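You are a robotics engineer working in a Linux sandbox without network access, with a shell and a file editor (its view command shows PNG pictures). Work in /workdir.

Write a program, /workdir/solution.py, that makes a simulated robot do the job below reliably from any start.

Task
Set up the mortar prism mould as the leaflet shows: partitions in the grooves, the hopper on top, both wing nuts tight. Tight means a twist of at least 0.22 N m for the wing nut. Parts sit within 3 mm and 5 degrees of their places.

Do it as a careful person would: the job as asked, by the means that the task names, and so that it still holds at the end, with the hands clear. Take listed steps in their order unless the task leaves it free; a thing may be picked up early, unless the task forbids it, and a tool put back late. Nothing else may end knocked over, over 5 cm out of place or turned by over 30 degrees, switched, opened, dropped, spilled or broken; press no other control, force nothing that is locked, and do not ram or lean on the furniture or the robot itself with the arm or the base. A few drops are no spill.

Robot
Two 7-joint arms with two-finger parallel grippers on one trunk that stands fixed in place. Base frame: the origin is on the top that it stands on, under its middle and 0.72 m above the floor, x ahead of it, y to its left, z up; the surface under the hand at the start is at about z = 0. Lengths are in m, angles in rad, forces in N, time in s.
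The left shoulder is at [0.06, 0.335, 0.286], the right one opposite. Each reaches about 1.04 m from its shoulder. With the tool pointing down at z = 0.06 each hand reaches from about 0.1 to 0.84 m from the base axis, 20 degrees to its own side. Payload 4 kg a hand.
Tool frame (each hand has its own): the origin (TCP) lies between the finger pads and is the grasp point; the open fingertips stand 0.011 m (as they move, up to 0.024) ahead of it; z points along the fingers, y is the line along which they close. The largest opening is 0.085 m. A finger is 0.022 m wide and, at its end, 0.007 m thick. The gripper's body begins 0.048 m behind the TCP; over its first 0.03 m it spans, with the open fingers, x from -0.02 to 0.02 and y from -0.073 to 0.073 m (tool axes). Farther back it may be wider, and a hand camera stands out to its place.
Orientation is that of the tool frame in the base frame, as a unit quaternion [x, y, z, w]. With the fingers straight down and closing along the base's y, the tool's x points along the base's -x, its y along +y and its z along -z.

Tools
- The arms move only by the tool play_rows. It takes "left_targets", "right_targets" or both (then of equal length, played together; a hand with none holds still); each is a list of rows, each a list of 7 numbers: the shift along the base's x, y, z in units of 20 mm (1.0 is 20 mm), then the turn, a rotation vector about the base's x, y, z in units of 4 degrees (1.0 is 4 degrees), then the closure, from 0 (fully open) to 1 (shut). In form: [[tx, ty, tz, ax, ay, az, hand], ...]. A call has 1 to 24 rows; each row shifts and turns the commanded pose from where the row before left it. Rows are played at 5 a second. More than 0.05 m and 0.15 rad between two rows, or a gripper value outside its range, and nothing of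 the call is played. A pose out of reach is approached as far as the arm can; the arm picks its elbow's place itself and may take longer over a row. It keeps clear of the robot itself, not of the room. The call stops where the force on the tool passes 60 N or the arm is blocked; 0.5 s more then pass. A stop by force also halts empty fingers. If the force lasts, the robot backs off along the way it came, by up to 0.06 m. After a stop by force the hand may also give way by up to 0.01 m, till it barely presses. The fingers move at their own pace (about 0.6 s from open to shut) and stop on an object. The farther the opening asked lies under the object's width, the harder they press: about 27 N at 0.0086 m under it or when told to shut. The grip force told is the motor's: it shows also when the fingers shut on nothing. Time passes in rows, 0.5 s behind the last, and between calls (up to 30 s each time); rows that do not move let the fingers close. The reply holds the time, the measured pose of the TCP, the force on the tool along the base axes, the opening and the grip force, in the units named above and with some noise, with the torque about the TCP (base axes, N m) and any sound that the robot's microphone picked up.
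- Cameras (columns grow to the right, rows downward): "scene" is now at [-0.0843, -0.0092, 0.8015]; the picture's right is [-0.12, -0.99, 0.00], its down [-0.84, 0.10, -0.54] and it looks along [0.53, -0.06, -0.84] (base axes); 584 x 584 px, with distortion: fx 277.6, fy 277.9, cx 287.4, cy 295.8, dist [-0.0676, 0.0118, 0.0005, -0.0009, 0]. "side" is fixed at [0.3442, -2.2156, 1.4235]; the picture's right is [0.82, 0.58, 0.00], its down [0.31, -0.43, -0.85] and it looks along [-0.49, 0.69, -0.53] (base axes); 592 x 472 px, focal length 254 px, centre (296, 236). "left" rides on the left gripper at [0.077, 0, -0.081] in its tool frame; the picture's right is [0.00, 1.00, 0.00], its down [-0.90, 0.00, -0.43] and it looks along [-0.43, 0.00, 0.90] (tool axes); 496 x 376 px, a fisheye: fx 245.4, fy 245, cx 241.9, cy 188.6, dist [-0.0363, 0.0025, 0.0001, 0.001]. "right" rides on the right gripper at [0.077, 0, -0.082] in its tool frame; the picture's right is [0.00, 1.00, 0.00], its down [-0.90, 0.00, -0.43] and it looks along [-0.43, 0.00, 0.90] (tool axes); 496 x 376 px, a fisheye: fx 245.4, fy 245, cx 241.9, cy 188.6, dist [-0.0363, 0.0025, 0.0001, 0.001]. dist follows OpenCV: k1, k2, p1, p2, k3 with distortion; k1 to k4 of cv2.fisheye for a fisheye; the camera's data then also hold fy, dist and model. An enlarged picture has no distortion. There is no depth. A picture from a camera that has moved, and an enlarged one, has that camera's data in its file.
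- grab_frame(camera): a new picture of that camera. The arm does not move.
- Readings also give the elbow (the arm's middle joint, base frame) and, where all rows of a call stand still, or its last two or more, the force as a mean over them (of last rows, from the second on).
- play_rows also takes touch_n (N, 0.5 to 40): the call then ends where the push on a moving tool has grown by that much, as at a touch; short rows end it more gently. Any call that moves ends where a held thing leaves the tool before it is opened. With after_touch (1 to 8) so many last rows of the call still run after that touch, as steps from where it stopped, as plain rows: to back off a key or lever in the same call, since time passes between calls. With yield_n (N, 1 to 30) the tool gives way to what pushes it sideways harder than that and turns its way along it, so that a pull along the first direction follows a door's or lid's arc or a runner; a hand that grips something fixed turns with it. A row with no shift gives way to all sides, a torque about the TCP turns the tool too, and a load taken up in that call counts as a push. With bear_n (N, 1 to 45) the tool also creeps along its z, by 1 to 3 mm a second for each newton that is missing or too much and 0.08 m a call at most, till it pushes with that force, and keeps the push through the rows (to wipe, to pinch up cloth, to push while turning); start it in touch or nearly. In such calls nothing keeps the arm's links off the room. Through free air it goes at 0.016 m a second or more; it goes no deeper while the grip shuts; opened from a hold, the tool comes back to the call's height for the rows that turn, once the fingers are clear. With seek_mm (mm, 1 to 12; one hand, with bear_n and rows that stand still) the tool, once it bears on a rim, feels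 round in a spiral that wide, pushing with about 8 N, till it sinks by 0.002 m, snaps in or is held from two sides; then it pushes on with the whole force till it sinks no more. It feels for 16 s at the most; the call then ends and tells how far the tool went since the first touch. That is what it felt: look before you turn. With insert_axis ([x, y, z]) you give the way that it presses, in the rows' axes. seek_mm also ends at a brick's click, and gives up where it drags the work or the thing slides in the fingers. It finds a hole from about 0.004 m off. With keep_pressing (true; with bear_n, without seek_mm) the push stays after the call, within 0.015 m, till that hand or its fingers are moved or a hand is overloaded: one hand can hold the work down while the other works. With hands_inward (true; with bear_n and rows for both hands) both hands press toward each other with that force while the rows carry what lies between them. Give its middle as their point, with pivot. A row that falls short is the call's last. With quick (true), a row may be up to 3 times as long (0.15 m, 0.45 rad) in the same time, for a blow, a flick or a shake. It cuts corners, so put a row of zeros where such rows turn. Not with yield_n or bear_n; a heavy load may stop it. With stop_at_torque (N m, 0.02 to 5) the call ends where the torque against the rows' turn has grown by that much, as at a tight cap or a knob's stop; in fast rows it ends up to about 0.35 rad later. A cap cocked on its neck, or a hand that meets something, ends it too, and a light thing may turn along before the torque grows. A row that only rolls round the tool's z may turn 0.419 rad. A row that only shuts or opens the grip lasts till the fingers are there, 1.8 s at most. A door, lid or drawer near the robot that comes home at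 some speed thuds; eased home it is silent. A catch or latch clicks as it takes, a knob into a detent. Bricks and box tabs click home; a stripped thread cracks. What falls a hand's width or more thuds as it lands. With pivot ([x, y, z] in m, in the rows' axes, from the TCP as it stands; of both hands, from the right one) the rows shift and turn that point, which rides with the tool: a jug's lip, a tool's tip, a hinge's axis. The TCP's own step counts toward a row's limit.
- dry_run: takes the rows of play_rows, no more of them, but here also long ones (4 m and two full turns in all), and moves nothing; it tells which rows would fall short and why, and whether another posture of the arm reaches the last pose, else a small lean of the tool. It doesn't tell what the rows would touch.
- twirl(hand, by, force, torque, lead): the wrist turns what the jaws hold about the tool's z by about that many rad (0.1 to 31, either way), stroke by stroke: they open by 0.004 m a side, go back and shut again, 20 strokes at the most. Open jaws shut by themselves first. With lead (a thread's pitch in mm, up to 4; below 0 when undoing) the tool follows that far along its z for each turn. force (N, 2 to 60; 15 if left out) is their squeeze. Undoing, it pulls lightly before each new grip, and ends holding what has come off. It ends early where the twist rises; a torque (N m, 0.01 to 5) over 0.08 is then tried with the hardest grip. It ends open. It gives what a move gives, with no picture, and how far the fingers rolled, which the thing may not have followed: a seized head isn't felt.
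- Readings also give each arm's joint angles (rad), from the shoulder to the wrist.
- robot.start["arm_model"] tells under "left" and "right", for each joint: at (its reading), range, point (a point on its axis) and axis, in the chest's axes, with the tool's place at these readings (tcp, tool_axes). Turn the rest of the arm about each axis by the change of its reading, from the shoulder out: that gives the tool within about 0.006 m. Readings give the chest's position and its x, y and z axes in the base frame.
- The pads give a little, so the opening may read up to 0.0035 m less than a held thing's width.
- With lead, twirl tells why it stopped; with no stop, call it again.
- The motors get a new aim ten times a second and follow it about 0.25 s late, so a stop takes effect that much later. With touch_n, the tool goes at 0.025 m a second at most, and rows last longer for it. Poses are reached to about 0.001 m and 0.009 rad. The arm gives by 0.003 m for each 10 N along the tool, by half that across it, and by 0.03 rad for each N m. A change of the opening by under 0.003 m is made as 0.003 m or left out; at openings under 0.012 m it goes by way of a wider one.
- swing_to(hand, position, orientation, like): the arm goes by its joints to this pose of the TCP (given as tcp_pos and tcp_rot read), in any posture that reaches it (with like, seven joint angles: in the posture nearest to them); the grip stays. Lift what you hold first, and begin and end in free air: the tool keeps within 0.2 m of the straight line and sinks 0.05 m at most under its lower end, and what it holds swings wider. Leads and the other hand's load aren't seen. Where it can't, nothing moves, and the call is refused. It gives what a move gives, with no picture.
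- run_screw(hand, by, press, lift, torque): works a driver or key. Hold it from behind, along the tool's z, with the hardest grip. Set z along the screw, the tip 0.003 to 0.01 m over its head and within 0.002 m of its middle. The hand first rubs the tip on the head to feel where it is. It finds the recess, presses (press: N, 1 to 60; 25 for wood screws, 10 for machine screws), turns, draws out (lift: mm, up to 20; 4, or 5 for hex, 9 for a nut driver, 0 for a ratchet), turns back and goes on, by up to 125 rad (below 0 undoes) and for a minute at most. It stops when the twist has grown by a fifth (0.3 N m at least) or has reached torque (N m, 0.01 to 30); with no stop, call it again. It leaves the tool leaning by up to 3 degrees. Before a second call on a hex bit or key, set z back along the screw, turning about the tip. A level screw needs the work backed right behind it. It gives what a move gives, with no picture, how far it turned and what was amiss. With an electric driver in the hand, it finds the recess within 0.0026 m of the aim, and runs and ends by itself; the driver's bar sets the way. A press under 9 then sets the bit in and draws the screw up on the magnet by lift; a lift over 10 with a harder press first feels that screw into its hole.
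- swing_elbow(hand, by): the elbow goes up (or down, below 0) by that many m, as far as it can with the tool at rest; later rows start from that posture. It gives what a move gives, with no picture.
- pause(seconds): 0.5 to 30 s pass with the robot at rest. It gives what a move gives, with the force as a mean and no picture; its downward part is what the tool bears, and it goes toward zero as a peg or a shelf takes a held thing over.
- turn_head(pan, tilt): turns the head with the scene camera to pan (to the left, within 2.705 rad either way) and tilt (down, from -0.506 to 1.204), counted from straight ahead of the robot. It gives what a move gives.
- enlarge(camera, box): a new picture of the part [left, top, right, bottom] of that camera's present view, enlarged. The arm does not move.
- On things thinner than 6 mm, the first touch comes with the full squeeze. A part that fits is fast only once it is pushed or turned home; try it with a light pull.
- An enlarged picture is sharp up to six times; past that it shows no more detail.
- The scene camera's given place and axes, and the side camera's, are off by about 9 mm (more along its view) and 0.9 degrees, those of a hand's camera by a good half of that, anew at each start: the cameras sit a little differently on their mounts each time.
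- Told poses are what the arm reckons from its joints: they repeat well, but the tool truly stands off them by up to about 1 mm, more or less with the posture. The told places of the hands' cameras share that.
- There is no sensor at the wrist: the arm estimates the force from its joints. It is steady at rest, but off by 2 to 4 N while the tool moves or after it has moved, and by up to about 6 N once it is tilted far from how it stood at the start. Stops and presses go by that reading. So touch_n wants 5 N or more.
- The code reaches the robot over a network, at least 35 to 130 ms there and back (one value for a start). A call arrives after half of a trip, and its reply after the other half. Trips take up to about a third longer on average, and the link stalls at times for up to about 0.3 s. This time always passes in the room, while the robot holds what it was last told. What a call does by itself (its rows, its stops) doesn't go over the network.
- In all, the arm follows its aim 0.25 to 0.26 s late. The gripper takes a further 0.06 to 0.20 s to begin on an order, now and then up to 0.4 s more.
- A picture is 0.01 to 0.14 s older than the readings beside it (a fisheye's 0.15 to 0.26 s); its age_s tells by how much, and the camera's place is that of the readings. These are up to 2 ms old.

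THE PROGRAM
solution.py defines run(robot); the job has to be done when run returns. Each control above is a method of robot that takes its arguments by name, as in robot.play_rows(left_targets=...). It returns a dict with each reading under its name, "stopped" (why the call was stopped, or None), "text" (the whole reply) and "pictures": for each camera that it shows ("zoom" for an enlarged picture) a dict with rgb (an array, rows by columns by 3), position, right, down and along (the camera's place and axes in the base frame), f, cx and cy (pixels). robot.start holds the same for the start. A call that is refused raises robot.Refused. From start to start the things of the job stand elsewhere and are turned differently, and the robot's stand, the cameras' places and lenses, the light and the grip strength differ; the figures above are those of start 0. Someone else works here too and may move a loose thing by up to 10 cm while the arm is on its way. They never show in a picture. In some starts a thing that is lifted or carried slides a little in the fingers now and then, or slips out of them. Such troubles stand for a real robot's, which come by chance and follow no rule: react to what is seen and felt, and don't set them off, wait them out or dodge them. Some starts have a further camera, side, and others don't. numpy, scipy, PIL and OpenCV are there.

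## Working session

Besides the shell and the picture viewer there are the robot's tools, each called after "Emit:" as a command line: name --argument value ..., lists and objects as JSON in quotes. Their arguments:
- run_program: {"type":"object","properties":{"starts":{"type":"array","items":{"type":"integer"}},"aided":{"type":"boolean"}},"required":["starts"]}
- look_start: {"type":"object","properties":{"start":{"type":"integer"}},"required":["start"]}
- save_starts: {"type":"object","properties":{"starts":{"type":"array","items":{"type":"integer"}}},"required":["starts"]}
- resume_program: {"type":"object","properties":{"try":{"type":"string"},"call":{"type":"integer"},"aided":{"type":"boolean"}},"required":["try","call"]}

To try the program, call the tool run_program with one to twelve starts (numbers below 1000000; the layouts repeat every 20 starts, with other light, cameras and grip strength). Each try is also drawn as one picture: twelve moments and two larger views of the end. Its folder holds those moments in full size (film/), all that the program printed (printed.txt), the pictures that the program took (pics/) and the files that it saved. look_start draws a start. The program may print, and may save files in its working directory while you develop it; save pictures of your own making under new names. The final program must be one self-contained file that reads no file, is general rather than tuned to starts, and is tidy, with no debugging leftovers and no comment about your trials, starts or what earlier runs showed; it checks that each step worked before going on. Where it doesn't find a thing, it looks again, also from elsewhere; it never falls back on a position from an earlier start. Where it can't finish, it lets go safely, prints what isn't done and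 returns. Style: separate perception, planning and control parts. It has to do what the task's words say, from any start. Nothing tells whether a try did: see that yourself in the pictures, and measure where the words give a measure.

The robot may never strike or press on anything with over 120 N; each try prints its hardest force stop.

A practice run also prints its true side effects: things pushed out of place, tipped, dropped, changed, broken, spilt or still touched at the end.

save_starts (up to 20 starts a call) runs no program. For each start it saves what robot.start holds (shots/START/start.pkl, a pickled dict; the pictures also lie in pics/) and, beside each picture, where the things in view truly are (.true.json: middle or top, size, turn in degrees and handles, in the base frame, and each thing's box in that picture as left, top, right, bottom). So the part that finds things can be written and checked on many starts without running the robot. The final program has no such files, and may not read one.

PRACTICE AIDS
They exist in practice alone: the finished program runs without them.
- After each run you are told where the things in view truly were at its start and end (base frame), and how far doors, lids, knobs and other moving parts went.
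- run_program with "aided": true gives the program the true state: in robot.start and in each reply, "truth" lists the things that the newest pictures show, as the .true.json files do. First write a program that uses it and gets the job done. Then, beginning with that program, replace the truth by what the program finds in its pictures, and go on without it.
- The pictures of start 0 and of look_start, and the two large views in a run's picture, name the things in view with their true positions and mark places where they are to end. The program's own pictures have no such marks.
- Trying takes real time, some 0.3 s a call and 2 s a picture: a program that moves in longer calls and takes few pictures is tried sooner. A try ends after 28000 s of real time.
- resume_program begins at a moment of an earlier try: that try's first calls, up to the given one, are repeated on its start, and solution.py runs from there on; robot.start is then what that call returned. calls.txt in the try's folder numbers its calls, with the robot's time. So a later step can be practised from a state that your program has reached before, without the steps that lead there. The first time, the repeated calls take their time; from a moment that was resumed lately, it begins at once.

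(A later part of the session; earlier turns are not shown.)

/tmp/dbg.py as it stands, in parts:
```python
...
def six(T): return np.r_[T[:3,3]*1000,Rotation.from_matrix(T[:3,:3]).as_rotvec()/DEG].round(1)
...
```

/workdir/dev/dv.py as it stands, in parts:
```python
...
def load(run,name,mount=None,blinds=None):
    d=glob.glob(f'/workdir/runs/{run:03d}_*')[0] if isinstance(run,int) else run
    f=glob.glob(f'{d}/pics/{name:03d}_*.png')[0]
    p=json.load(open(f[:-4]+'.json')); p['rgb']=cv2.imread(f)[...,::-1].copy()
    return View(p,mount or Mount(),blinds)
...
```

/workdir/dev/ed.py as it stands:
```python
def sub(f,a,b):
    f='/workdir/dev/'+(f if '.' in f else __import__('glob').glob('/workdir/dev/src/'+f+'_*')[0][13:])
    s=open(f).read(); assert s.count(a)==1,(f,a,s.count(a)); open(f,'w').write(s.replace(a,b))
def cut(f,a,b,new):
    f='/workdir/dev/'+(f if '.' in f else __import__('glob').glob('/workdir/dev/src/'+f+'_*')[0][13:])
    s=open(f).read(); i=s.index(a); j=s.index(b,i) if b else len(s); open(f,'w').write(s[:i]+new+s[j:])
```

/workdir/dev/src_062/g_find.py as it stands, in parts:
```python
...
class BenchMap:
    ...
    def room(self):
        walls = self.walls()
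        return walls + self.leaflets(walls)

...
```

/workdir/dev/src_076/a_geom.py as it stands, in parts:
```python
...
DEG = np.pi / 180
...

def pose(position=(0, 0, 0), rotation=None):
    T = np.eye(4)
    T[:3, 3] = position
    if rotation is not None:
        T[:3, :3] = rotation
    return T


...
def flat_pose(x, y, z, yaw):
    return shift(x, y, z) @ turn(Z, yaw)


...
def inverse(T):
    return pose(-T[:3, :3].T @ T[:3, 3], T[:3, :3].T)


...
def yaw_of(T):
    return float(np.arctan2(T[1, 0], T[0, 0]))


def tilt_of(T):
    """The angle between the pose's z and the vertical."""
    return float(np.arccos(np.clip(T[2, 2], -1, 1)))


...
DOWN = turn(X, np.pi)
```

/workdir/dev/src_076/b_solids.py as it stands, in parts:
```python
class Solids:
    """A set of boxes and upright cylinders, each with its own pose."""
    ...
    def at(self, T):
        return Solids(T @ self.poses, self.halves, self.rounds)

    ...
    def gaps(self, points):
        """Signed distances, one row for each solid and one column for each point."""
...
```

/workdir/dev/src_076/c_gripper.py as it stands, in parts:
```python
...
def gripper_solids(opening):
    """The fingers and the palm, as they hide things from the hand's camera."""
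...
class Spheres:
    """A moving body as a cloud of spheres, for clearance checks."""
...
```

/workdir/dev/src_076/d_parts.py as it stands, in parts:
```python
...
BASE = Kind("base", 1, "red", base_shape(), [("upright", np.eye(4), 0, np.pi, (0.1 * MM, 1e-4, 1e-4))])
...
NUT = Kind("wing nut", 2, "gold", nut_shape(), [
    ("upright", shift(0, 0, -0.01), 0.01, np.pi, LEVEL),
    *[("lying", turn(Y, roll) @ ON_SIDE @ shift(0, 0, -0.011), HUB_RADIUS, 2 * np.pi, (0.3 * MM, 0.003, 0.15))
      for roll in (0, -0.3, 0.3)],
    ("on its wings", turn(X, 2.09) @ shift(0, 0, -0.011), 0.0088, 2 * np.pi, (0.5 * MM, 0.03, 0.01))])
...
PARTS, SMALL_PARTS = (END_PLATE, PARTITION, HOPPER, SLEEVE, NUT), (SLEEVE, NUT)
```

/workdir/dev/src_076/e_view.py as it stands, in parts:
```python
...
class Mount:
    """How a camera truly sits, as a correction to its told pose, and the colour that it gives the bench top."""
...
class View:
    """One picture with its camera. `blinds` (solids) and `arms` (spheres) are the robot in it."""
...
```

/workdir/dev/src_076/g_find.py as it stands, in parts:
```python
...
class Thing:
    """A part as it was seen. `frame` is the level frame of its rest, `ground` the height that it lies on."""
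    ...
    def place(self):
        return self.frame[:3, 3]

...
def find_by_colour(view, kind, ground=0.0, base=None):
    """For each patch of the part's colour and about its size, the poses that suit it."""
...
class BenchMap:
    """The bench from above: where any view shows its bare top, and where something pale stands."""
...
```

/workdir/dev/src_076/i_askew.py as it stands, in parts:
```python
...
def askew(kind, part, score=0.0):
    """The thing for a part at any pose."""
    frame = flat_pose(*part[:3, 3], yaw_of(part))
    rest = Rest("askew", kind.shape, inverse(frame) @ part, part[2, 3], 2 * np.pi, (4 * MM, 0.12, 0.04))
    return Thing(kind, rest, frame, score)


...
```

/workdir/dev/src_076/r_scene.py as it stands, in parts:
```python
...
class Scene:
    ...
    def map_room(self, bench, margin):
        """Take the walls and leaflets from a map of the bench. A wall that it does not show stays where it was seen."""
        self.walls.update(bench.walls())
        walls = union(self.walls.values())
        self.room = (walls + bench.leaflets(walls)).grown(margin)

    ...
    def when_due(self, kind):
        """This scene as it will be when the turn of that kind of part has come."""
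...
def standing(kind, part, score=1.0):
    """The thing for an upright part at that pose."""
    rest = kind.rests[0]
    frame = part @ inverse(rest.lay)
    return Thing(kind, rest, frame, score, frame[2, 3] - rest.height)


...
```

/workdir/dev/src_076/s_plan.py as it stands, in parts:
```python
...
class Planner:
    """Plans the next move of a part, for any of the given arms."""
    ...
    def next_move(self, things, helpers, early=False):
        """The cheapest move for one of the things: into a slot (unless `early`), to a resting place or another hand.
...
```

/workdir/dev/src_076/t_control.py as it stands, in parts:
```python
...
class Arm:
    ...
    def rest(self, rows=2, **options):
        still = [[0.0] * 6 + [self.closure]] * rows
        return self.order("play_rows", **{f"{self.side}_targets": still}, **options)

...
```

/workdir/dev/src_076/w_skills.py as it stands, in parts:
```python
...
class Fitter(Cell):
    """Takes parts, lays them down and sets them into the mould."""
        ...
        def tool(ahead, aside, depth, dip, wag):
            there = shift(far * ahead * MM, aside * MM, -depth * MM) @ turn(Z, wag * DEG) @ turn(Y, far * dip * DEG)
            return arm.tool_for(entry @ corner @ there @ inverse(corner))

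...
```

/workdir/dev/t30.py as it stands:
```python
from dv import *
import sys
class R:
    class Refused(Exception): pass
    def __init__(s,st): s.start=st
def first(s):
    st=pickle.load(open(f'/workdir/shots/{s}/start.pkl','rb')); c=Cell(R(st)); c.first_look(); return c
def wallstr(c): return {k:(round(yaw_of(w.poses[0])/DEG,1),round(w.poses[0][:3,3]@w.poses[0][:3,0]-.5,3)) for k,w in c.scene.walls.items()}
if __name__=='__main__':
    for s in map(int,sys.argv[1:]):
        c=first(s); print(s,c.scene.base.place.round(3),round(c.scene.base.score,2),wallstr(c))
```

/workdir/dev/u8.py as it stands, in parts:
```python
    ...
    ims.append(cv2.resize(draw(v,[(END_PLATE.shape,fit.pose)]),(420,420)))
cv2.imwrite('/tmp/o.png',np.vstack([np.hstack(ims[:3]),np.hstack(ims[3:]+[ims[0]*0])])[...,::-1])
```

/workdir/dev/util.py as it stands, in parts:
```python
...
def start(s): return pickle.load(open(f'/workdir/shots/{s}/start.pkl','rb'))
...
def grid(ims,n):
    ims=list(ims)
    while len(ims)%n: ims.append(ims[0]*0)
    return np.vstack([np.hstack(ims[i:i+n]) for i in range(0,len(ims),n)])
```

View /workdir/runs/076_start428/film.png

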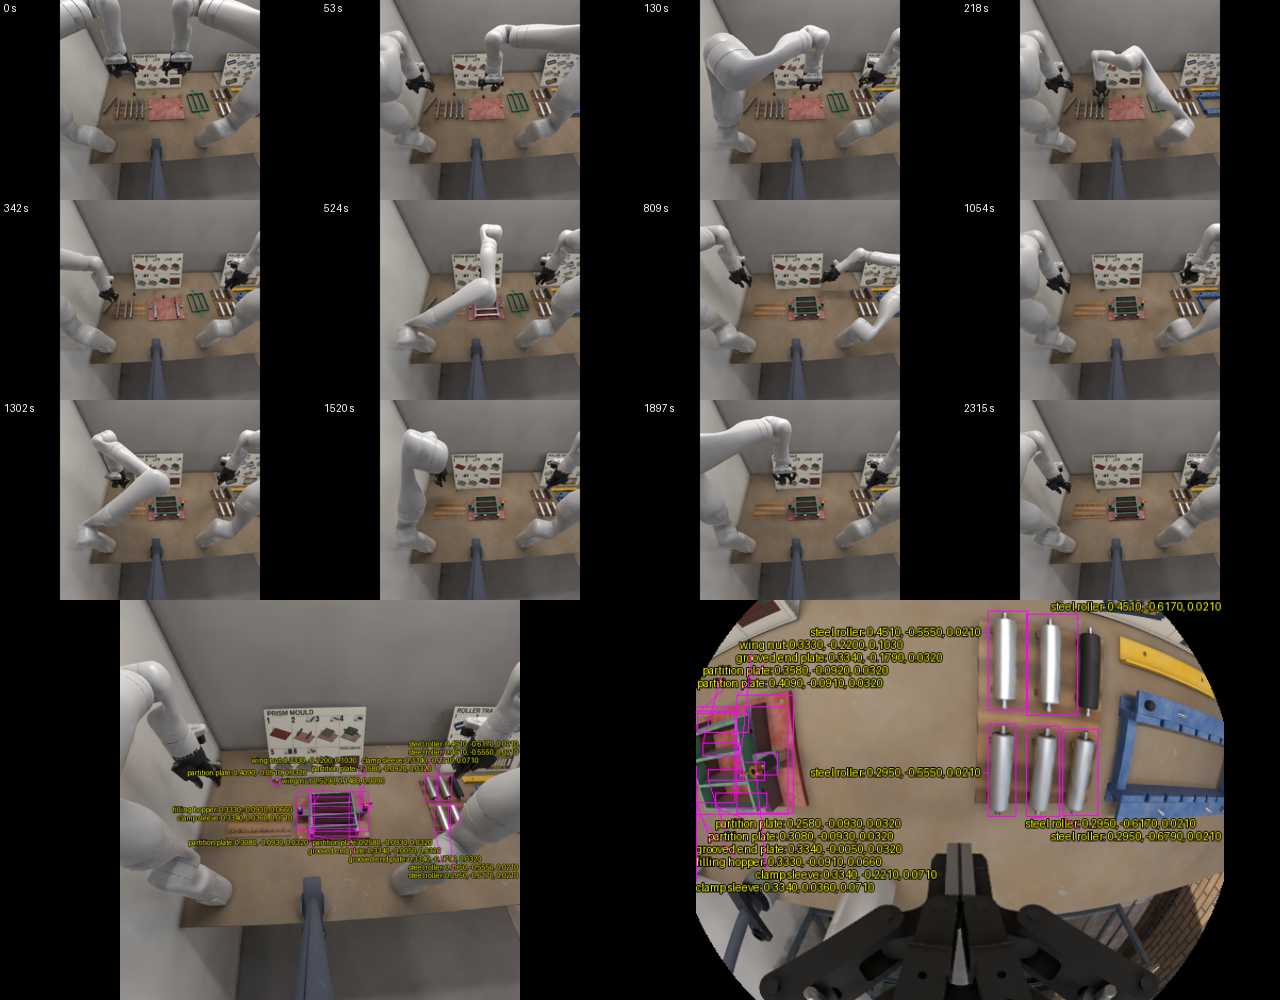

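```bash
cd /workdir/dev; export OMP_NUM_THREADS=1; cat > u10.py <<'E'
from dv import *
import os
fs=sorted(glob.glob('../runs/076_start428/pics/*.png'),key=lambda f:int(os.path.basename(f).split('_')[0]))
fs=[f for f in fs if 'zoom' in f and 700<int(os.path.basename(f).split('_')[0])<1010]
ims=[]
for f in fs:
    p=json.load(open(f[:-4]+'.json'))
    im=cv2.resize(cv2.imread(f),(256,256)); cv2.putText(im,os.path.basename(f)[:4]+str(np.round(p['position'],2)),(2,14),0,.42,(0,255,255),1); ims.append(im)
cv2.imwrite('/tmp/o.png',grid(ims[:30],6)); print(len(fs))
E
python3 u10.py; ls ../runs/076_start428/pics | wc -l;  sed -n 1,228p src/s_plan.py
```

```text
21
590


# ======================================================================
# Planning: picking and placing
# ======================================================================

APPROACH = 0.065
AMPLE_GAP, LEAST_GAP = 5 * MM, 1.5 * MM
CLUTTER_HEIGHT = 0.035
STROKE, NARROW_COST = np.pi, 4
MOST_LEAN, OFFER_TILT, HANDS_APART = 58 * DEG, 45 * DEG, 8 * MM


def backed(tool, by=APPROACH):
    return tool @ shift(0, 0, -by)


def lifted(T, by=APPROACH):
    return moved(T, by * Z)


def stroke(tool):
    """The poses through which the tool turns a nut, with some to spare."""
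    return [tool @ turn(Z, share * STROKE) for share in (0.55, 1.1)]


class Stance:
    """A tool pose at which to close or open the jaws, the opening that leaves the most room, and the way out."""

    def __init__(self, tool, opening, way, cost=0.0):
        self.tool, self.opening, self.way, self.cost = tool, opening, way, cost


def roll_cost(roll):
    return 3 * abs(roll) + 12 * roll ** 2


def find_stance(solids, part, grip, roll, way):
    """The stance for a grip on a part at that pose, reached along `way`; None if the hand has no room."""
    tool = part @ grip.rolled(roll)
    shut = gripper_spheres(grip.width)
    if tool[2, 2] > -0.6 or (carried(shut, [tool])[0, :, 2] - shut.radii).min() < 1.2 * MM:
        return None
    least = body_gap(solids, shut, [tool]).min()
    if least < LEAST_GAP:
        return None
    poses = [way(tool, by) for by in (0, 0.012, 0.03, APPROACH)]
    width, options = grip.width * np.cos(roll) + grip.bite * abs(np.sin(roll)), []
    for play in (0.008, 0.005, 0.0035, 0.0025):
        opening = round(width + 2 * play, 3)
        gap = body_gap(solids, gripper_spheres(opening), poses).min()
        options.append((min(gap, least, 0.8 * play, AMPLE_GAP), opening))
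        if gap > 0.8 * play:
            break
    gap, opening = max(options)
    return Stance(tool, opening, way, roll_cost(roll) + 4 * (1 - gap / AMPLE_GAP)) if gap >= LEAST_GAP else None


class Transfer:
    """One arm takes a thing in a grip, and sets it into a slot or lays it down as `result`.

    With no place, it hands the thing over. With no grip, it pushes the thing from the pick to the place.
    """

    def __init__(self, arm, thing, grip, pick, place, cost):
        self.arm, self.thing, self.grip, self.pick, self.place, self.cost = arm, thing, grip, pick, place, cost
        self.slot, self.result = None, None


def fallen_plate(thing):
    return thing.kind in THICKNESS and thing.rest.name != "upright"


def levelled(plate):
    """The pose of a plate that lies on a face, without a lean too slight for pictures to tell."""
    up = plate.pose[2, 1:3]
    return plate.pose @ turn(X, np.arctan(up[1] / up[0])) if abs(up[1]) < 0.1 * abs(up[0]) else plate.pose


def cheapest(plans):
    return min((plan for plan in plans if plan), key=lambda plan: plan.cost, default=None)


class Planner:
    """Plans the next move of a part, for any of the given arms."""

    def __init__(self, scene, arms):
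        self.scene, self.arms, self.narrow = scene, arms, False
        x, y, z = arms[0].kinematics.shoulder
        self.robot = TRUNK + union(cylinder(x, side * y, 0.05, 0, z + 0.06) for side in (-1, 1))

    def able(self, arm, thing, poses):
        """Whether the arm can lead its tool through the poses while the other arm is parked."""
        solids = BENCH + self.scene.obstacles(thing)
        router = Router(arm.kinematics, solids, arm.other.parked_body, gripper_spheres(0.03))
        if self.narrow:
            router.narrow()
        return len(router.postures(poses[0], poses[1:])) > 0

    def can_pick(self, arm, thing, pick):
        return self.able(arm, thing, [backed(pick.tool), pick.tool, lifted(pick.tool)])

    def near(self, place, without):
        solids = self.scene.obstacles(without) + self.robot
        return solids.only(solids.gaps(place[None])[:, 0] < 0.3)

    def picks(self, solids, thing, grip):
        part = levelled(thing) if fallen_plate(thing) else thing.pose
        for S in symmetries(thing.kind, flips=True):
            lean = tilt_of(part @ S @ grip.tool @ DOWN) if grip.across else tilt_of(part @ S)
            if thing.kind in THICKNESS and lean > MOST_LEAN:
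                continue
            for roll in grip.rolls[:None if thing.rest.name == "upright" else 7]:
                stance = find_stance(solids, part @ S, grip, roll, backed)
                if stance:
                    yield stance
                    if stance.cost < roll_cost(roll) + 0.5 and not self.narrow:
                        break

    def strain(self, arm, pick, place, turning=False):
        """The cost of reaching far, of turning the wrist far or near its limit, and of repeating what went wrong."""
        shoulder = arm.kinematics.shoulder
        rolls = [wrap(yaw_of(T) - np.arctan2(*(T[:2, 3] - shoulder[:2])[::-1])) for T in (pick, place)]
        reach = sum(np.linalg.norm(T[:2, 3] - shoulder[:2]) for T in (pick, place))
        at_hand = distance(backed(pick), arm.pose) < 0.03 and angle_between(pick, arm.pose) < 0.2
        wrist = 0.15 * abs(rolls[0] - rolls[1]) + 0.1 * sum(np.abs(rolls)) + turning * abs(wrap(rolls[1] - STROKE / 2))
        failed = sum((plan.arm is arm) + 2 * (angle_between(plan.pick.tool, pick) < 0.15)
                     for plan in self.scene.failures if distance(plan.pick.tool, pick) < 0.03)
        return 2 * reach + distance(pick, place) + wrist + failed - 0.5 * at_hand

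    def placing(self, solids, goal, grip):
        """The stance for setting a part down at the goal, or None."""
        if grip.tipped is None:
            return find_stance(solids, goal, grip, 0, lifted)
        tool, opening = goal @ grip.tipped @ grip.tool, grip.width + (5 * MM if grip.across else 0.012)
        hand, poses = gripper_spheres(opening), [tool, backed(tool, 0.02), backed(tool), lifted(tool, 0.02)]
        centres = apply(tool, hand.centres)
        low = centres[centres[:, 2] - hand.radii < CLUTTER_HEIGHT]
        if body_gap(solids, hand, poses).min() < AMPLE_GAP or self.scene.bare_round(low) < 0.015:
            return None
        return Stance(tool, opening, backed)

    def transfer(self, thing, grips, goals, depth=0.0, turning=False):
        """The cheapest way to bring a thing to one of the goals and to turn it there, or None."""
        at_pick, at_place = self.near(thing.place, thing), self.near(goals[0][:3, 3], thing)
        can_pick = functools.cache(self.can_pick)

        @functools.cache
        def can_place(arm, place):
            then = stroke(place.tool) if turning else [place.way(place.tool)]
            return self.able(arm, thing, [lifted(place.tool, APPROACH + depth), place.tool, *then])

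        best = None
        for grip in sorted(grips, key=lambda grip: grip.cost):
            if best and best.cost < grip.cost + 1.2:
                break
            places = [place for place in (self.placing(at_place, goal, grip) for goal in goals) if place]
            plans = [Transfer(arm, thing, grip, pick, place,
                              grip.cost + pick.cost + place.cost + self.strain(arm, pick.tool, place.tool, turning))
                     for pick in (self.picks(at_pick, thing, grip) if places else ())
                     for place in places for arm in self.arms]
            plans = sorted((plan for plan in plans if not best or plan.cost < best.cost), key=lambda plan: plan.cost)
            best = next((p for p in plans if can_pick(p.arm, thing, p.pick) and can_place(p.arm, p.place)), best)
        return best

    def into_slot(self, thing):
        """The transfer of a thing into a vacant slot, or None."""
        kind, plans = thing.kind, []
        if thing.rest.name != "upright" and kind is not HOPPER:
            return None
        for slot in self.scene.vacant(kind)[:1 if kind is PARTITION else 2]:
            turns = [turn(Z, yaw) for yaw in np.arange(8) * np.pi / 4] if kind is NUT else symmetries(kind)
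            goals = [self.scene.seat(slot) @ S for S in turns]
            plans.append(self.transfer(thing, grips_for(kind), goals, slot.depth, kind is NUT))
            if plans[-1]:
                plans[-1].slot = slot
        return cheapest(plans)

    @staticmethod
    def carrying(thing):
        """The grips in which a thing can be carried to a resting place."""
        return (tipping_grips if thing.kind in SMALL_PARTS and thing.rest.name != "upright" else grips_for)(thing.kind)

    def graspable(self, thing, worst=np.inf):
        solids = self.near(thing.place, thing)
        return any(pick.cost + grip.cost < worst and self.able(arm, thing, [backed(pick.tool), pick.tool])
                   for grip in self.carrying(thing) for pick in self.picks(solids, thing, grip) for arm in self.arms)

    def resting_places(self, thing, rest):
        """The thing as it could rest on the bare bench or base plate; handy places first."""
        scene, solids = self.scene, self.scene.obstacles(thing)
        seats = np.array([scene.seat(slot)[:3, 3]
                          for slot in scene.vacant(thing.kind)[:1] if thing.kind is not PARTITION]
                         or [scene.base.place])
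        spots, room = scene.spots[scene.elbow_room > 0.045], scene.elbow_room[scene.elbow_room > 0.045]
        way = np.linalg.norm(spots - seats[0], axis=1) + 0.5 * np.linalg.norm(spots - thing.place, axis=1)
        reach = {arm: np.linalg.norm((spots - arm.kinematics.shoulder)[:, :2], axis=1)
                 for arm in (self.arms[0], self.arms[0].other)}
        cramped = sum(np.maximum(0.24 - away, 0) for away in reach.values()) + np.maximum(0.2 - spots[:, 0], 0)
        far = np.maximum(np.min([reach[arm] for arm in self.arms], axis=0) - 0.65, 0)
        spots = spots[np.argsort(way + 3 * (cramped + far) - 4 * np.minimum(room, 0.08))]
        gap = 0.045 if thing.kind in SMALL_PARTS else 0.025
        tried = []
        for spot in [scene.base.place] * (thing.kind is END_PLATE) + list(spots):
            if not within_reach(spot) or any(np.linalg.norm(spot - other) < 0.04 for other in tried):
                continue
            tried.append(spot)
            ground = ground_at(scene.base, spot)
            standing_out = solids.only(solids.corners()[..., 2].max(axis=1) > ground + MM)
            for yaw in yaw_of(thing.frame) + np.array([0, 1, -1, 2, -2, 3, -3, 4]) * np.pi / 4:
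                there = Thing(thing.kind, rest, flat_pose(*spot[:2], ground + rest.lowest, yaw), 1.0, ground)
                if standing_out.gaps(there.points).min() > gap and (ground or scene.bare_round(there.points) > 0.025):
                    yield there
            if len(tried) > 60:
                return

    def staging(self, thing, helpers):
        """A transfer to a resting place from which the helpers can set the thing into its slot, or None."""
        turns = symmetries(thing.kind) if thing.kind is SLEEVE else [np.eye(4)]
        for there in self.resting_places(thing, thing.kind.rests[0]) if self.graspable(thing) else ():
            plan = self.transfer(thing, self.carrying(thing), [there.pose @ S for S in turns])
            sequel = plan and Planner(self.scene.supposing(thing, there).when_due(thing.kind), helpers).into_slot(there)
            if sequel:
                plan.result, plan.cost = there, plan.cost + sequel.cost
                return plan
        return None

    def putting_away(self, arm, thing, grip):
```

View /tmp/o.png

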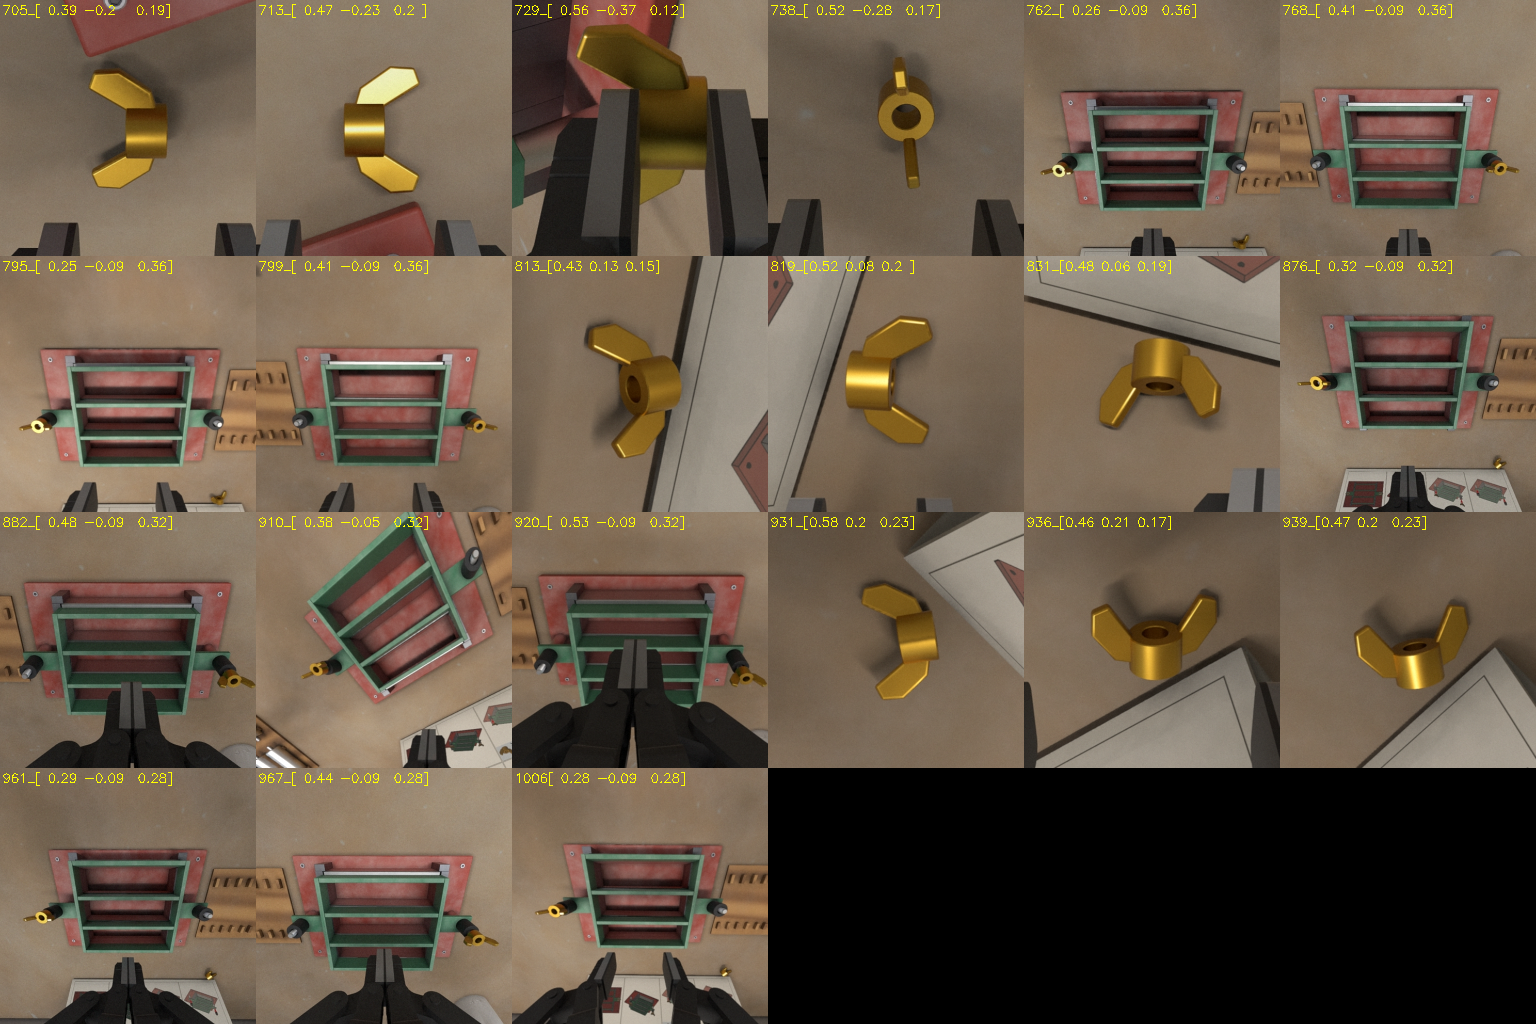

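```bash
cd /workdir/dev; export OMP_NUM_THREADS=1; grep -n "def pushing" -A50 src/s_plan.py | cut -d- -f2-; grep -n "def leaflets" -A32 src/g_find.py | cut -d- -f2-; ls -d ../runs/06*_start{8,108,128,148,208,228,248,268,288,308,328,348} 2>/dev/null; cat > u11.py <<'E'
from t30 import *
import os
run='../runs/076_start428'
def pics(lo,hi,zoom=False):
    fs=sorted(glob.glob(run+'/pics/*.png'),key=lambda f:int(os.path.basename(f).split('_')[0]))
    out=[]
    for f in fs:
        n=int(os.path.basename(f).split('_')[0])
        if lo<=n<=hi and ('zoom' in f)==zoom and 'scene' not in f and 'side' not in f:
            p=json.load(open(f[:-4]+'.json')); p['rgb']=cv2.imread(f)[...,::-1].copy(); out.append((os.path.basename(f),p))
    return out
if __name__=='__main__':
    print([n for n,p in pics(0,120)])
    for n,p in pics(810,945,True):
        v=View(p,Mount())
        r=find_by_colour(v,NUT)
        print(n,[(t.rest.name,t.place.round(4),round(yaw_of(t.frame)/DEG),round(t.score,2)) for ps in r for t in ps[:1]])
E
python3 u11.py
```

```text
252:    def pushing(self, thing, heading, length):
        """The move in which the shut fingers push a thing that far along the x of a level frame, or None."""
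        solids, hand, by = self.near(thing.place, thing), gripper_spheres(0), length * heading[:3, 0]
        rear = apply(inverse(heading), thing.points)[:, 0].min()
        floor = max(thing.points[:, 2].min(), 0) + 2.5 * MM
        leans = [(0, 0), *itertools.product((20, 35, 45), range(0, 360, 45))]
        for (lean, bearing), spin in itertools.product(leans, np.arange(4) * np.pi / 2):
            slant = turn(turn(Z, bearing * DEG)[:3, 0], lean * DEG)
            tool = heading @ shift(rear - 0.016) @ slant @ DOWN @ turn(Z, spin) @ shift(0, 0, -tip_ahead(0))
            tool = lifted(tool, floor - (apply(tool, hand.centres)[:, 2] - hand.radii).min())
            start, end = (Stance(T, 0, backed) for T in (tool, moved(tool, by + 0.008 * unit(by))))
            way_in, way_on = through([backed(tool), tool], 0.015), through([tool, end.tool, backed(end.tool)], 0.015)
            if body_gap(solids + thing.solids, hand, way_in).min() > 2 * MM < body_gap(solids, hand, way_on).min():
                plans = [Transfer(arm, thing, None, start, end,
                                  10 * length + lean / 30 + self.strain(arm, tool, end.tool))
                         for arm in self.arms if self.able(arm, thing, [backed(tool), tool, end.tool])]
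                if plans:
                    return cheapest(plans)
        return None

    def shoving(self, thing):
        """The move that pushes a thing along the bench to where it can be taken, or None."""
        kind, solids, plans = thing.kind, self.near(thing.place, thing), []
        rest = kind.rests[1] if fallen_plate(thing) else thing.rest
        for yaw, length in itertools.product(np.arange(4) * np.pi / 2, (0.04, 0.08, 0.13)):
            heading = flat_pose(*thing.place, yaw_of(thing.frame) + yaw)
            there = Thing(kind, rest, moved(flat_pose(*thing.place, yaw_of(thing.frame)), length * heading[:3, 0]))
            if thing.points[:, 2].min() > 0.02 or overlap(there, solids) or not within_reach(there.place):
                continue
            then = Planner(self.scene.supposing(thing, there), self.arms)
            sequel = then.taking(there, edge_grips(kind) if fallen_plate(thing) else self.carrying(there))
            plan = sequel and self.pushing(thing, heading, length)
            if plan:
                plan.cost += sequel.cost / 2
                plans.append(plan)
        return cheapest(plans)

    def tightening(self, slot):
        """The transfer that takes a nut on its stud and only turns it, or None."""
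        scene = copy.copy(self.scene)
        scene.steps = [[other for other in step if other is not slot] for step in scene.steps]
        solids = Planner(scene, self.arms).near(slot.thing.place, None)
        grip = grips_for(NUT)[0]
        nut = standing(NUT, flat_pose(*self.scene.seat(slot)[:2, 3], SLEEVE_TOP + MM, yaw_of(slot.thing.pose)))
        plans = [Transfer(arm, nut, grip, pick, pick, self.strain(arm, pick.tool, pick.tool, True))
                 for pick in self.picks(solids, nut, grip) for arm in self.arms]
        for plan in plans:
            plan.slot = slot
        return cheapest(p for p in plans
                        if self.able(p.arm, None, [backed(p.pick.tool), p.pick.tool, *stroke(p.pick.tool)]))

169:    def leaflets(self, walls):
        """Leaflets are large pale patches within the walls. They lean back from their feet."""
        inside = np.ones(self.pale.shape, bool)
        for frame, half in zip(walls.poses, walls.halves):
            inside &= apply(inverse(frame), self.cells)[..., 0] < -half[0] - 0.02
        labels, count = ndimage.label(self.patches(self.pale & inside, 1, 0.012))
        leaflets = Solids()
        for sheet in (labels == i + 1 for i in range(count)):
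            frame, start, end = self.boundary(sheet, self.bare, np.arange(150, 210, 0.5) * DEG)
            if frame[0, 3] > 0.2 and end - start > 0.08 and self.pale_share(frame, -0.22, -0.005, start, end) > 0.6:
                sides = start - 0.005, end + 0.005
                leaflets += (box(-0.03, 0, *sides, 0, 0.3).at(frame @ turn(Y, -LEAFLET_LEAN))
                             + box(-0.2, -0.1, *sides, 0, 0.28).at(frame))
        return leaflets

    def elbow_room(self, known):
        """For a coarse grid of places, how far the bare top reaches round each, but for the known solids."""
        away = known.gaps(self.cells.reshape(-1, 3)).min(axis=0, initial=1).reshape(self.plain.shape)
        free = self.patches(self.plain | (away < 0.012) | self.bare & (away < 0.04), 1, 0.01)
        room = ndimage.distance_transform_edt(free, self.STEP)
        return self.cells[::7, ::7].reshape(-1, 3), room[::7, ::7].ravel()
../runs/064_start288
../runs/066_start328
['000_left.png', '000_right.png', '024_right.png', '028_right.png', '037_right.png', '053_right.png', '058_right.png', '061_right.png', '074_left.png', '081_left.png', '085_left.png', '103_left.png', '108_left.png', '112_left.png']
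813_zoom.png [('lying', array([0.5256, 0.1078, 0.009 ]), -72, np.float64(0.88))]
819_zoom.png [('lying', array([0.5353, 0.1101, 0.009 ]), -75, np.float64(0.88))]
831_zoom.png [('lying', array([0.5288, 0.1131, 0.009 ]), -75, np.float64(0.88))]
876_zoom.png [('upright', array([ 0.3456, -0.2678,  0.01  ]), 87, np.float64(0.66)), ('lying', array([0.5384, 0.154 , 0.009 ]), -125, np.float64(0.8))]
882_zoom.png [('lying', array([ 0.2636, -0.2806,  0.009 ]), -63, np.float64(0.63))]
910_zoom.png [('upright', array([ 0.3045, -0.2989,  0.01  ]), 95, np.float64(0.62))]
920_zoom.png []
931_zoom.png [('lying', array([0.5259, 0.1487, 0.009 ]), -127, np.float64(0.88))]
936_zoom.png [('lying', array([0.5278, 0.1419, 0.009 ]), -125, np.float64(0.9))]
939_zoom.png [('on its wings', array([0.5267, 0.1422, 0.0088]), -120, np.float64(0.87))]
```

```bash
cd /workdir/dev; export OMP_NUM_THREADS=1; ls ../runs/066_start328/state* ../runs/064_start288/state* | tr '\n' ' '; grep -n "def within_reach" -A6 src/*.py; cat > u12.py <<'E'
from t30 import *
from u11 import pics
def fat_thing(a,b,*c): k=(BASE,*PARTS)[a]; return Thing(k,k.rests[b],*c) if b>=0 else askew(k,*c[:2])
def restore(f,path):
    d=pickle.load(open(path,'rb')); sc=f.scene
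    sc.room=Solids(**d['room']); sc.base=fat_thing(*d['base']); sc.things=[fat_thing(*t) for t in d['things']]; sc.spots,sc.elbow_room=d['spots']
    for s,(seat,t) in zip(sc.slots,d['slots']): s.seat,s.thing=seat,t and fat_thing(*t)
    for a,(e,b,pb) in zip(f.arms,d['arms']): a.mount.error,a.base_frame,a.parked_body=e,b,Spheres(**pb)
def desc(p):
    if not p: return 'NONE'
    if not p.grip: return 'SHOVE %s %s lean%.0f c%.1f'%(p.arm.side,((p.place.tool-p.pick.tool)[:2,3]*1e3).round(),tilt_of(p.pick.tool@DOWN)/DEG,p.cost)
    g=p.grip; return ('PINCH%.0f '%(g.width*1e3))*isinstance(g,Pinch)+'%s c%.1f'%(p.arm.side,p.cost)
st=pickle.load(open('/workdir/shots/8/start.pkl','rb'))
f=Fitter(R(st)); restore(f,sorted(glob.glob('../runs/066_start328/state*'))[-1]); sc=f.scene
def show(room):
    for p,h in zip(room.poses,room.halves): print(p[:3,3].round(3),h.round(3),six(p)[3:].round())
show(sc.room)
print([(s.kind.name,bool(s.thing)) for s in sc.slots],[r.name for r in NUT.rests])
lying=[r for r in NUT.rests if r.name=='lying'][0]
def nut(x,y,yaw): return Thing(NUT,lying,flat_pose(x,y,.009,yaw*DEG),.9,0)
if __name__=='__main__':
  for k in (0,1):
    for x,y,yaw in ((.529,.148,-126),(.530,.11,-75)):
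        t=nut(x,y,yaw); sc.things=[t]; t0=time.time()
        print(x,y,'gap',sc.room.gaps(t.points).min().round(4),desc(Planner(sc,f.arms).next_move([t],f.arms)),round(time.time()-t0,1))
    views=[View(p,Mount()) for n,p in pics(1,112)]
    sc.walls={}; sc.map_room(BenchMap(views),0.005); show(sc.room)
E
python3 u12.py
```

```text
../runs/064_start288/state0061.pkl ../runs/064_start288/state0092.pkl ../runs/064_start288/state0126.pkl ../runs/064_start288/state0164.pkl ../runs/064_start288/state0200.pkl ../runs/064_start288/state0236.pkl ../runs/064_start288/state0272.pkl ../runs/064_start288/state0302.pkl ../runs/064_start288/state0332.pkl ../runs/064_start288/state0362.pkl ../runs/064_start288/state0383.pkl ../runs/064_start288/state0410.pkl ../runs/064_start288/state0435.pkl ../runs/066_start328/state0072.pkl ../runs/066_start328/state0103.pkl ../runs/066_start328/state0136.pkl ../runs/066_start328/state0176.pkl ../runs/066_start328/state0202.pkl ../runs/066_start328/state0290.pkl ../runs/066_start328/state0398.pkl ../runs/066_start328/state0498.pkl ../runs/066_start328/state0533.pkl ../runs/066_start328/state0561.pkl ../runs/066_start328/state0601.pkl ../runs/066_start328/state0627.pkl ../runs/066_start328/state0655.pkl ../runs/066_start328/state0683.pkl ../runs/066_start328/state0719.pkl ../runs/066_start328/state0744.pkl src/g_find.py:104:def within_reach(point):
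src/g_find.py-105-    return point[0] > 0.03 and np.hypot(point[0] - 0.06, abs(point[1]) - 0.335) < 0.75
src/g_find.py-106-
src/g_find.py-107-
src/g_find.py-108-class BenchMap:
src/g_find.py-109-    """The bench from above: where any view shows its bare top, and where something pale stands."""
src/g_find.py-110-
[ 1.247 -0.011  0.95 ] [0.505 2.005 1.055] [ 0.  0. -0.]
[0.012 0.953 0.95 ] [0.505 2.005 1.055] [ 0.  0. 89.]
[ 0.619 -0.719  0.133] [0.02  0.079 0.155] [ -34.   -0. -176.]
[ 0.699 -0.719  0.14 ] [0.055 0.079 0.145] [  -0.   -0. -180.]
[ 0.624 -0.04   0.133] [0.02  0.226 0.155] [ 34.  -0. 176.]
[ 0.704 -0.041  0.14 ] [0.055 0.226 0.145] [  0.   0. 179.]
[('end plate', True), ('end plate', True), ('partition', True), ('partition', True), ('partition', True), ('partition', False), ('hopper', False), ('sleeve', False), ('sleeve', False), ('wing nut', False), ('wing nut', False)] ['upright', 'lying', 'lying', 'lying', 'on its wings']
0.529 0.148 gap 0.0109 left c7.5 0.5
0.53 0.11 gap 0.0096 right c8.9 1.0
[1.256 0.005 0.95 ] [0.505 2.005 1.055] [0. 0. 0.]
[0.017 0.956 0.95 ] [0.505 2.005 1.055] [ 0.  0. 89.]
[ 0.628 -0.772  0.133] [0.02  0.138 0.155] [ 34.  -0. 177.]
[ 0.708 -0.772  0.14 ] [0.055 0.138 0.145] [  0.   0. 180.]
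0.529 0.148 gap 0.2073 left c7.1 1.1
0.53 0.11 gap 0.2077 left c7.6 1.9
[1.256 0.005 0.95 ] [0.505 2.005 1.055] [0. 0. 0.]
[0.017 0.956 0.95 ] [0.505 2.005 1.055] [ 0.  0. 89.]
[ 0.628 -0.772  0.133] [0.02  0.138 0.155] [ 34.  -0. 177.]
[ 0.708 -0.772  0.14 ] [0.055 0.138 0.145] [  0.   0. 180.]
```

```bash
cd /workdir/dev; export OMP_NUM_THREADS=1; cat > u13.py <<'E'
from u12 import *
f.scene=sc=sc.when_due(NUT); s=sc.steps[-1][0]; s.thing=standing(NUT,sc.seat(s))
room0=sc.room
def remap():
    views=[]
    for n,p in pics(1,112):
        arm=f.left if 'left' in n else f.right
        v=View(p,Mount()); views.append(View(p,Mount(),gripper_solids(.085).at(v.told@inverse(arm.lens_in_tool)),Spheres()))
    b=BenchMap(views); sc.walls={}; sc.map_room(b,0.005); show(sc.room); return b
if __name__=='__main__':
    b=remap()
    cv2.imwrite('/tmp/o.png',np.dstack([b.pale,b.bare,b.plain]).astype(np.uint8)*255)
    sc.room=room0
    lys=[r for r in NUT.rests if r.name!='upright']
    for dx in (0,.004,.008,.012):
      for r in lys:
        t=Thing(NUT,r,flat_pose(.529+dx,.148,.009,-126*DEG),.9,0); sc.things=[t]; t0=time.time()
        print(dx,r.name,'gap',sc.room.gaps(t.points).min().round(4),desc(Planner(sc,f.arms).next_move([t],f.arms)),round(time.time()-t0,1))
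E
timeout 200 python3 u13.py
```

```text
[ 1.247 -0.011  0.95 ] [0.505 2.005 1.055] [ 0.  0. -0.]
[0.012 0.953 0.95 ] [0.505 2.005 1.055] [ 0.  0. 89.]
[ 0.619 -0.719  0.133] [0.02  0.079 0.155] [ -34.   -0. -176.]
[ 0.699 -0.719  0.14 ] [0.055 0.079 0.145] [  -0.   -0. -180.]
[ 0.624 -0.04   0.133] [0.02  0.226 0.155] [ 34.  -0. 176.]
[ 0.704 -0.041  0.14 ] [0.055 0.226 0.145] [  0.   0. 179.]
[('end plate', True), ('end plate', True), ('partition', True), ('partition', True), ('partition', True), ('partition', False), ('hopper', False), ('sleeve', False), ('sleeve', False), ('wing nut', False), ('wing nut', False)] ['upright', 'lying', 'lying', 'lying', 'on its wings']
[1.253 0.005 0.95 ] [0.505 2.005 1.055] [0. 0. 0.]
[0.017 0.956 0.95 ] [0.505 2.005 1.055] [ 0.  0. 89.]
[ 0.625 -0.045  0.133] [0.02  0.217 0.155] [ 34.  -0. 177.]
[ 0.705 -0.045  0.14 ] [0.055 0.217 0.145] [  0.   0. 180.]
[ 0.628 -0.772  0.133] [0.02  0.138 0.155] [ 34.  -0. 177.]
[ 0.708 -0.772  0.14 ] [0.055 0.138 0.145] [  0.   0. 180.]
0 lying gap 0.0109 left c6.9 1.7
0 lying gap 0.0109 left c8.2 1.1
0 lying gap 0.0109 left c6.1 1.9
0 on its wings gap 0.012 left c5.4 1.1
0.004 lying gap 0.0072 left c8.4 1.4
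0.004 lying gap 0.0072 PINCH13 left c10.6 0.8
0.004 lying gap 0.0072 left c7.2 2.1
0.004 on its wings gap 0.0083 left c5.4 1.1
0.008 lying gap 0.0035 PINCH42 left c11.1 0.4
0.008 lying gap 0.0035 NONE 3.3
0.008 lying gap 0.0035 left c8.9 1.0
0.008 on its wings gap 0.0046 left c6.1 2.0
0.012 lying gap -0.0002 NONE 3.3
0.012 lying gap -0.0002 NONE 3.7
0.012 lying gap -0.0002 NONE 3.3
0.012 on its wings gap 0.0009 left c7.3 1.9
```

View /tmp/o.png

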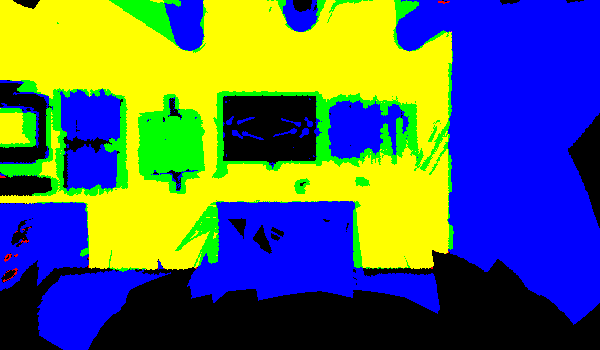

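```bash
cd /workdir/dev; export OMP_NUM_THREADS=1; grep -n "def overlap" -A4 src/*.py; cat > u14.py <<'E'
from u13 import *
rng=np.random.default_rng(int(sys.argv[1]))
lys=list(NUT.rests)
none=0;N=int(sys.argv[2]);T0=time.time()
for i in range(N):
    r=lys[rng.integers(len(lys))]; y=rng.choice([.148,.11,0,-.2]); yaw=rng.uniform(-180,180); gap=rng.uniform(-.004,.006)
    x=.5
    for _ in range(4):
        t=Thing(NUT,r,flat_pose(x,y,r.lowest,yaw*DEG),.9,0); x+=sc.room.gaps(t.points).min()-gap
    sc.things=[t]; t0=time.time(); p=Planner(sc,f.arms).next_move([t],f.arms); none+=p is None
    print(r.name,'%.3f %.3f %4.0f gap %.4f'%(x,y,yaw,gap),desc(p),round(time.time()-t0,1),flush=True)
print('none',none,'of',N,time.time()-T0)
E
timeout 100 python3 u14.py 0 16 | tail -17
```

```text
src/i_askew.py:118:def overlap(thing, solids):
src/i_askew.py-119-    """The share of a thing that lies within the solids."""
src/i_askew.py-120-    return (solids.gaps(apply(thing.pose, thing.kind.spheres.centres)).min(axis=0) < 0).mean()
src/i_askew.py-121-
src/i_askew.py-122-
on its wings 0.542 0.000  -83 gap -0.0036 left c9.2 1.2
upright 0.538 0.148  113 gap 0.0051 PINCH4 left c9.2 0.8
lying 0.537 0.000   83 gap 0.0014 left c9.2 1.7
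lying 0.532 -0.200  114 gap -0.0040 right c9.7 2.4
lying 0.526 -0.200 -168 gap 0.0033 left c7.2 2.1
on its wings 0.531 0.148  131 gap 0.0014 left c8.1 0.7
upright 0.542 0.110  -28 gap -0.0037 PINCH4 left c9.0 0.3
upright 0.541 0.148   61 gap 0.0025 PINCH4 left c9.6 0.3
lying 0.531 0.000  -42 gap 0.0060 left c9.0 3.8
on its wings 0.527 -0.200   67 gap 0.0025 SHOVE right [-19. -44.] lean35 c17.1 1.5
on its wings 0.540 0.000  -40 gap -0.0026 left c8.9 2.2
lying 0.534 0.000    9 gap -0.0009 left c6.0 1.0
lying 0.524 0.110  140 gap 0.0053 left c6.3 1.2
lying 0.535 0.110   26 gap -0.0008 left c7.0 4.5
lying 0.538 0.000  -58 gap -0.0001 NONE 3.0
lying 0.533 -0.200  -98 gap 0.0022 PINCH42 right c9.5 0.3
none 1 of 16 26.994516372680664
```

```bash
cd /workdir/dev; export OMP_NUM_THREADS=1; cat > u15.py <<'E'
from u13 import *
rng=np.random.default_rng(int(sys.argv[1]))
lys=[r for r in NUT.rests if r.name=='lying']
none=0;N=int(sys.argv[2]);T0=time.time()
for i in range(N):
    r=lys[rng.integers(len(lys))]; y=rng.choice([.148,.11,0,-.2]); yaw=rng.uniform(-135,-45); gap=rng.uniform(-.004,.004)
    x=.5
    for _ in range(4):
        t=Thing(NUT,r,flat_pose(x,y,r.lowest,yaw*DEG),.9,0); x+=sc.room.gaps(t.points).min()-gap
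    sc.things=[t]; t0=time.time(); p=Planner(sc,f.arms).next_move([t],f.arms); none+=p is None
    print(lys.index(r),'%.3f %.3f %4.0f gap %.4f'%(x,y,yaw,gap),desc(p),round(time.time()-t0,1),flush=True)
print('none',none,'of',N,time.time()-T0)
E
timeout 100 python3 u15.py 0 12 | tail -13; python3 - <<'E'
from ed import *
sub('s','''        for yaw, length in itertools.product(np.arange(4) * np.pi / 2, (0.04, 0.08, 0.13)):
            heading = flat_pose(*thing.place, yaw_of(thing.frame) + yaw)
''','''        for yaw, length in itertools.product(range(0, 360, 30 if kind in SMALL_PARTS else 90), (0.04, 0.08, 0.13)):
            heading = flat_pose(*thing.place, yaw_of(thing.frame) + yaw * DEG)
''')
E
timeout 150 python3 u15.py 0 12 | tail -13
```

```text
2 0.542 0.000 -111 gap -0.0037 NONE 3.7
0 0.537 0.148  -62 gap 0.0033 PINCH42 left c10.6 0.3
1 0.538 0.000  -69 gap 0.0003 NONE 2.9
1 0.539 -0.200  -62 gap -0.0040 NONE 4.0
1 0.532 -0.200 -132 gap 0.0018 NONE 3.0
2 0.540 0.148  -57 gap 0.0003 NONE 3.0
0 0.545 0.110  -97 gap -0.0038 PINCH42 left c10.5 0.3
0 0.540 0.148  -75 gap 0.0012 PINCH42 left c9.9 0.4
0 0.534 0.000 -100 gap 0.0040 PINCH42 right c9.8 0.2
2 0.534 -0.200  -73 gap 0.0012 NONE 3.2
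2 0.542 0.000 -100 gap -0.0029 NONE 2.6
1 0.540 0.000  -88 gap -0.0015 SHOVE right [ -5. 138.] lean20 c17.9 1.2
none 7 of 12 24.84489870071411
2 0.542 0.000 -111 gap -0.0037 NONE 8.1
0 0.537 0.148  -62 gap 0.0033 PINCH42 left c10.6 0.2
1 0.538 0.000  -69 gap 0.0003 SHOVE left [-14. -87.] lean20 c16.6 4.3
1 0.539 -0.200  -62 gap -0.0040 SHOVE right [  -4. -138.] lean20 c16.7 4.4
1 0.532 -0.200 -132 gap 0.0018 SHOVE right [-18. -86.] lean20 c16.2 4.7
2 0.540 0.148  -57 gap 0.0003 SHOVE left [-4. 88.] lean20 c16.5 4.7
0 0.545 0.110  -97 gap -0.0038 PINCH42 left c10.5 0.3
0 0.540 0.148  -75 gap 0.0012 PINCH42 left c9.9 0.4
0 0.534 0.000 -100 gap 0.0040 PINCH42 right c9.8 0.2
2 0.534 -0.200  -73 gap 0.0012 NONE 8.4
2 0.542 0.000 -100 gap -0.0029 NONE 7.9
1 0.540 0.000  -88 gap -0.0015 SHOVE right [ -5. 138.] lean20 c17.9 3.5
none 3 of 12 47.09762477874756
```

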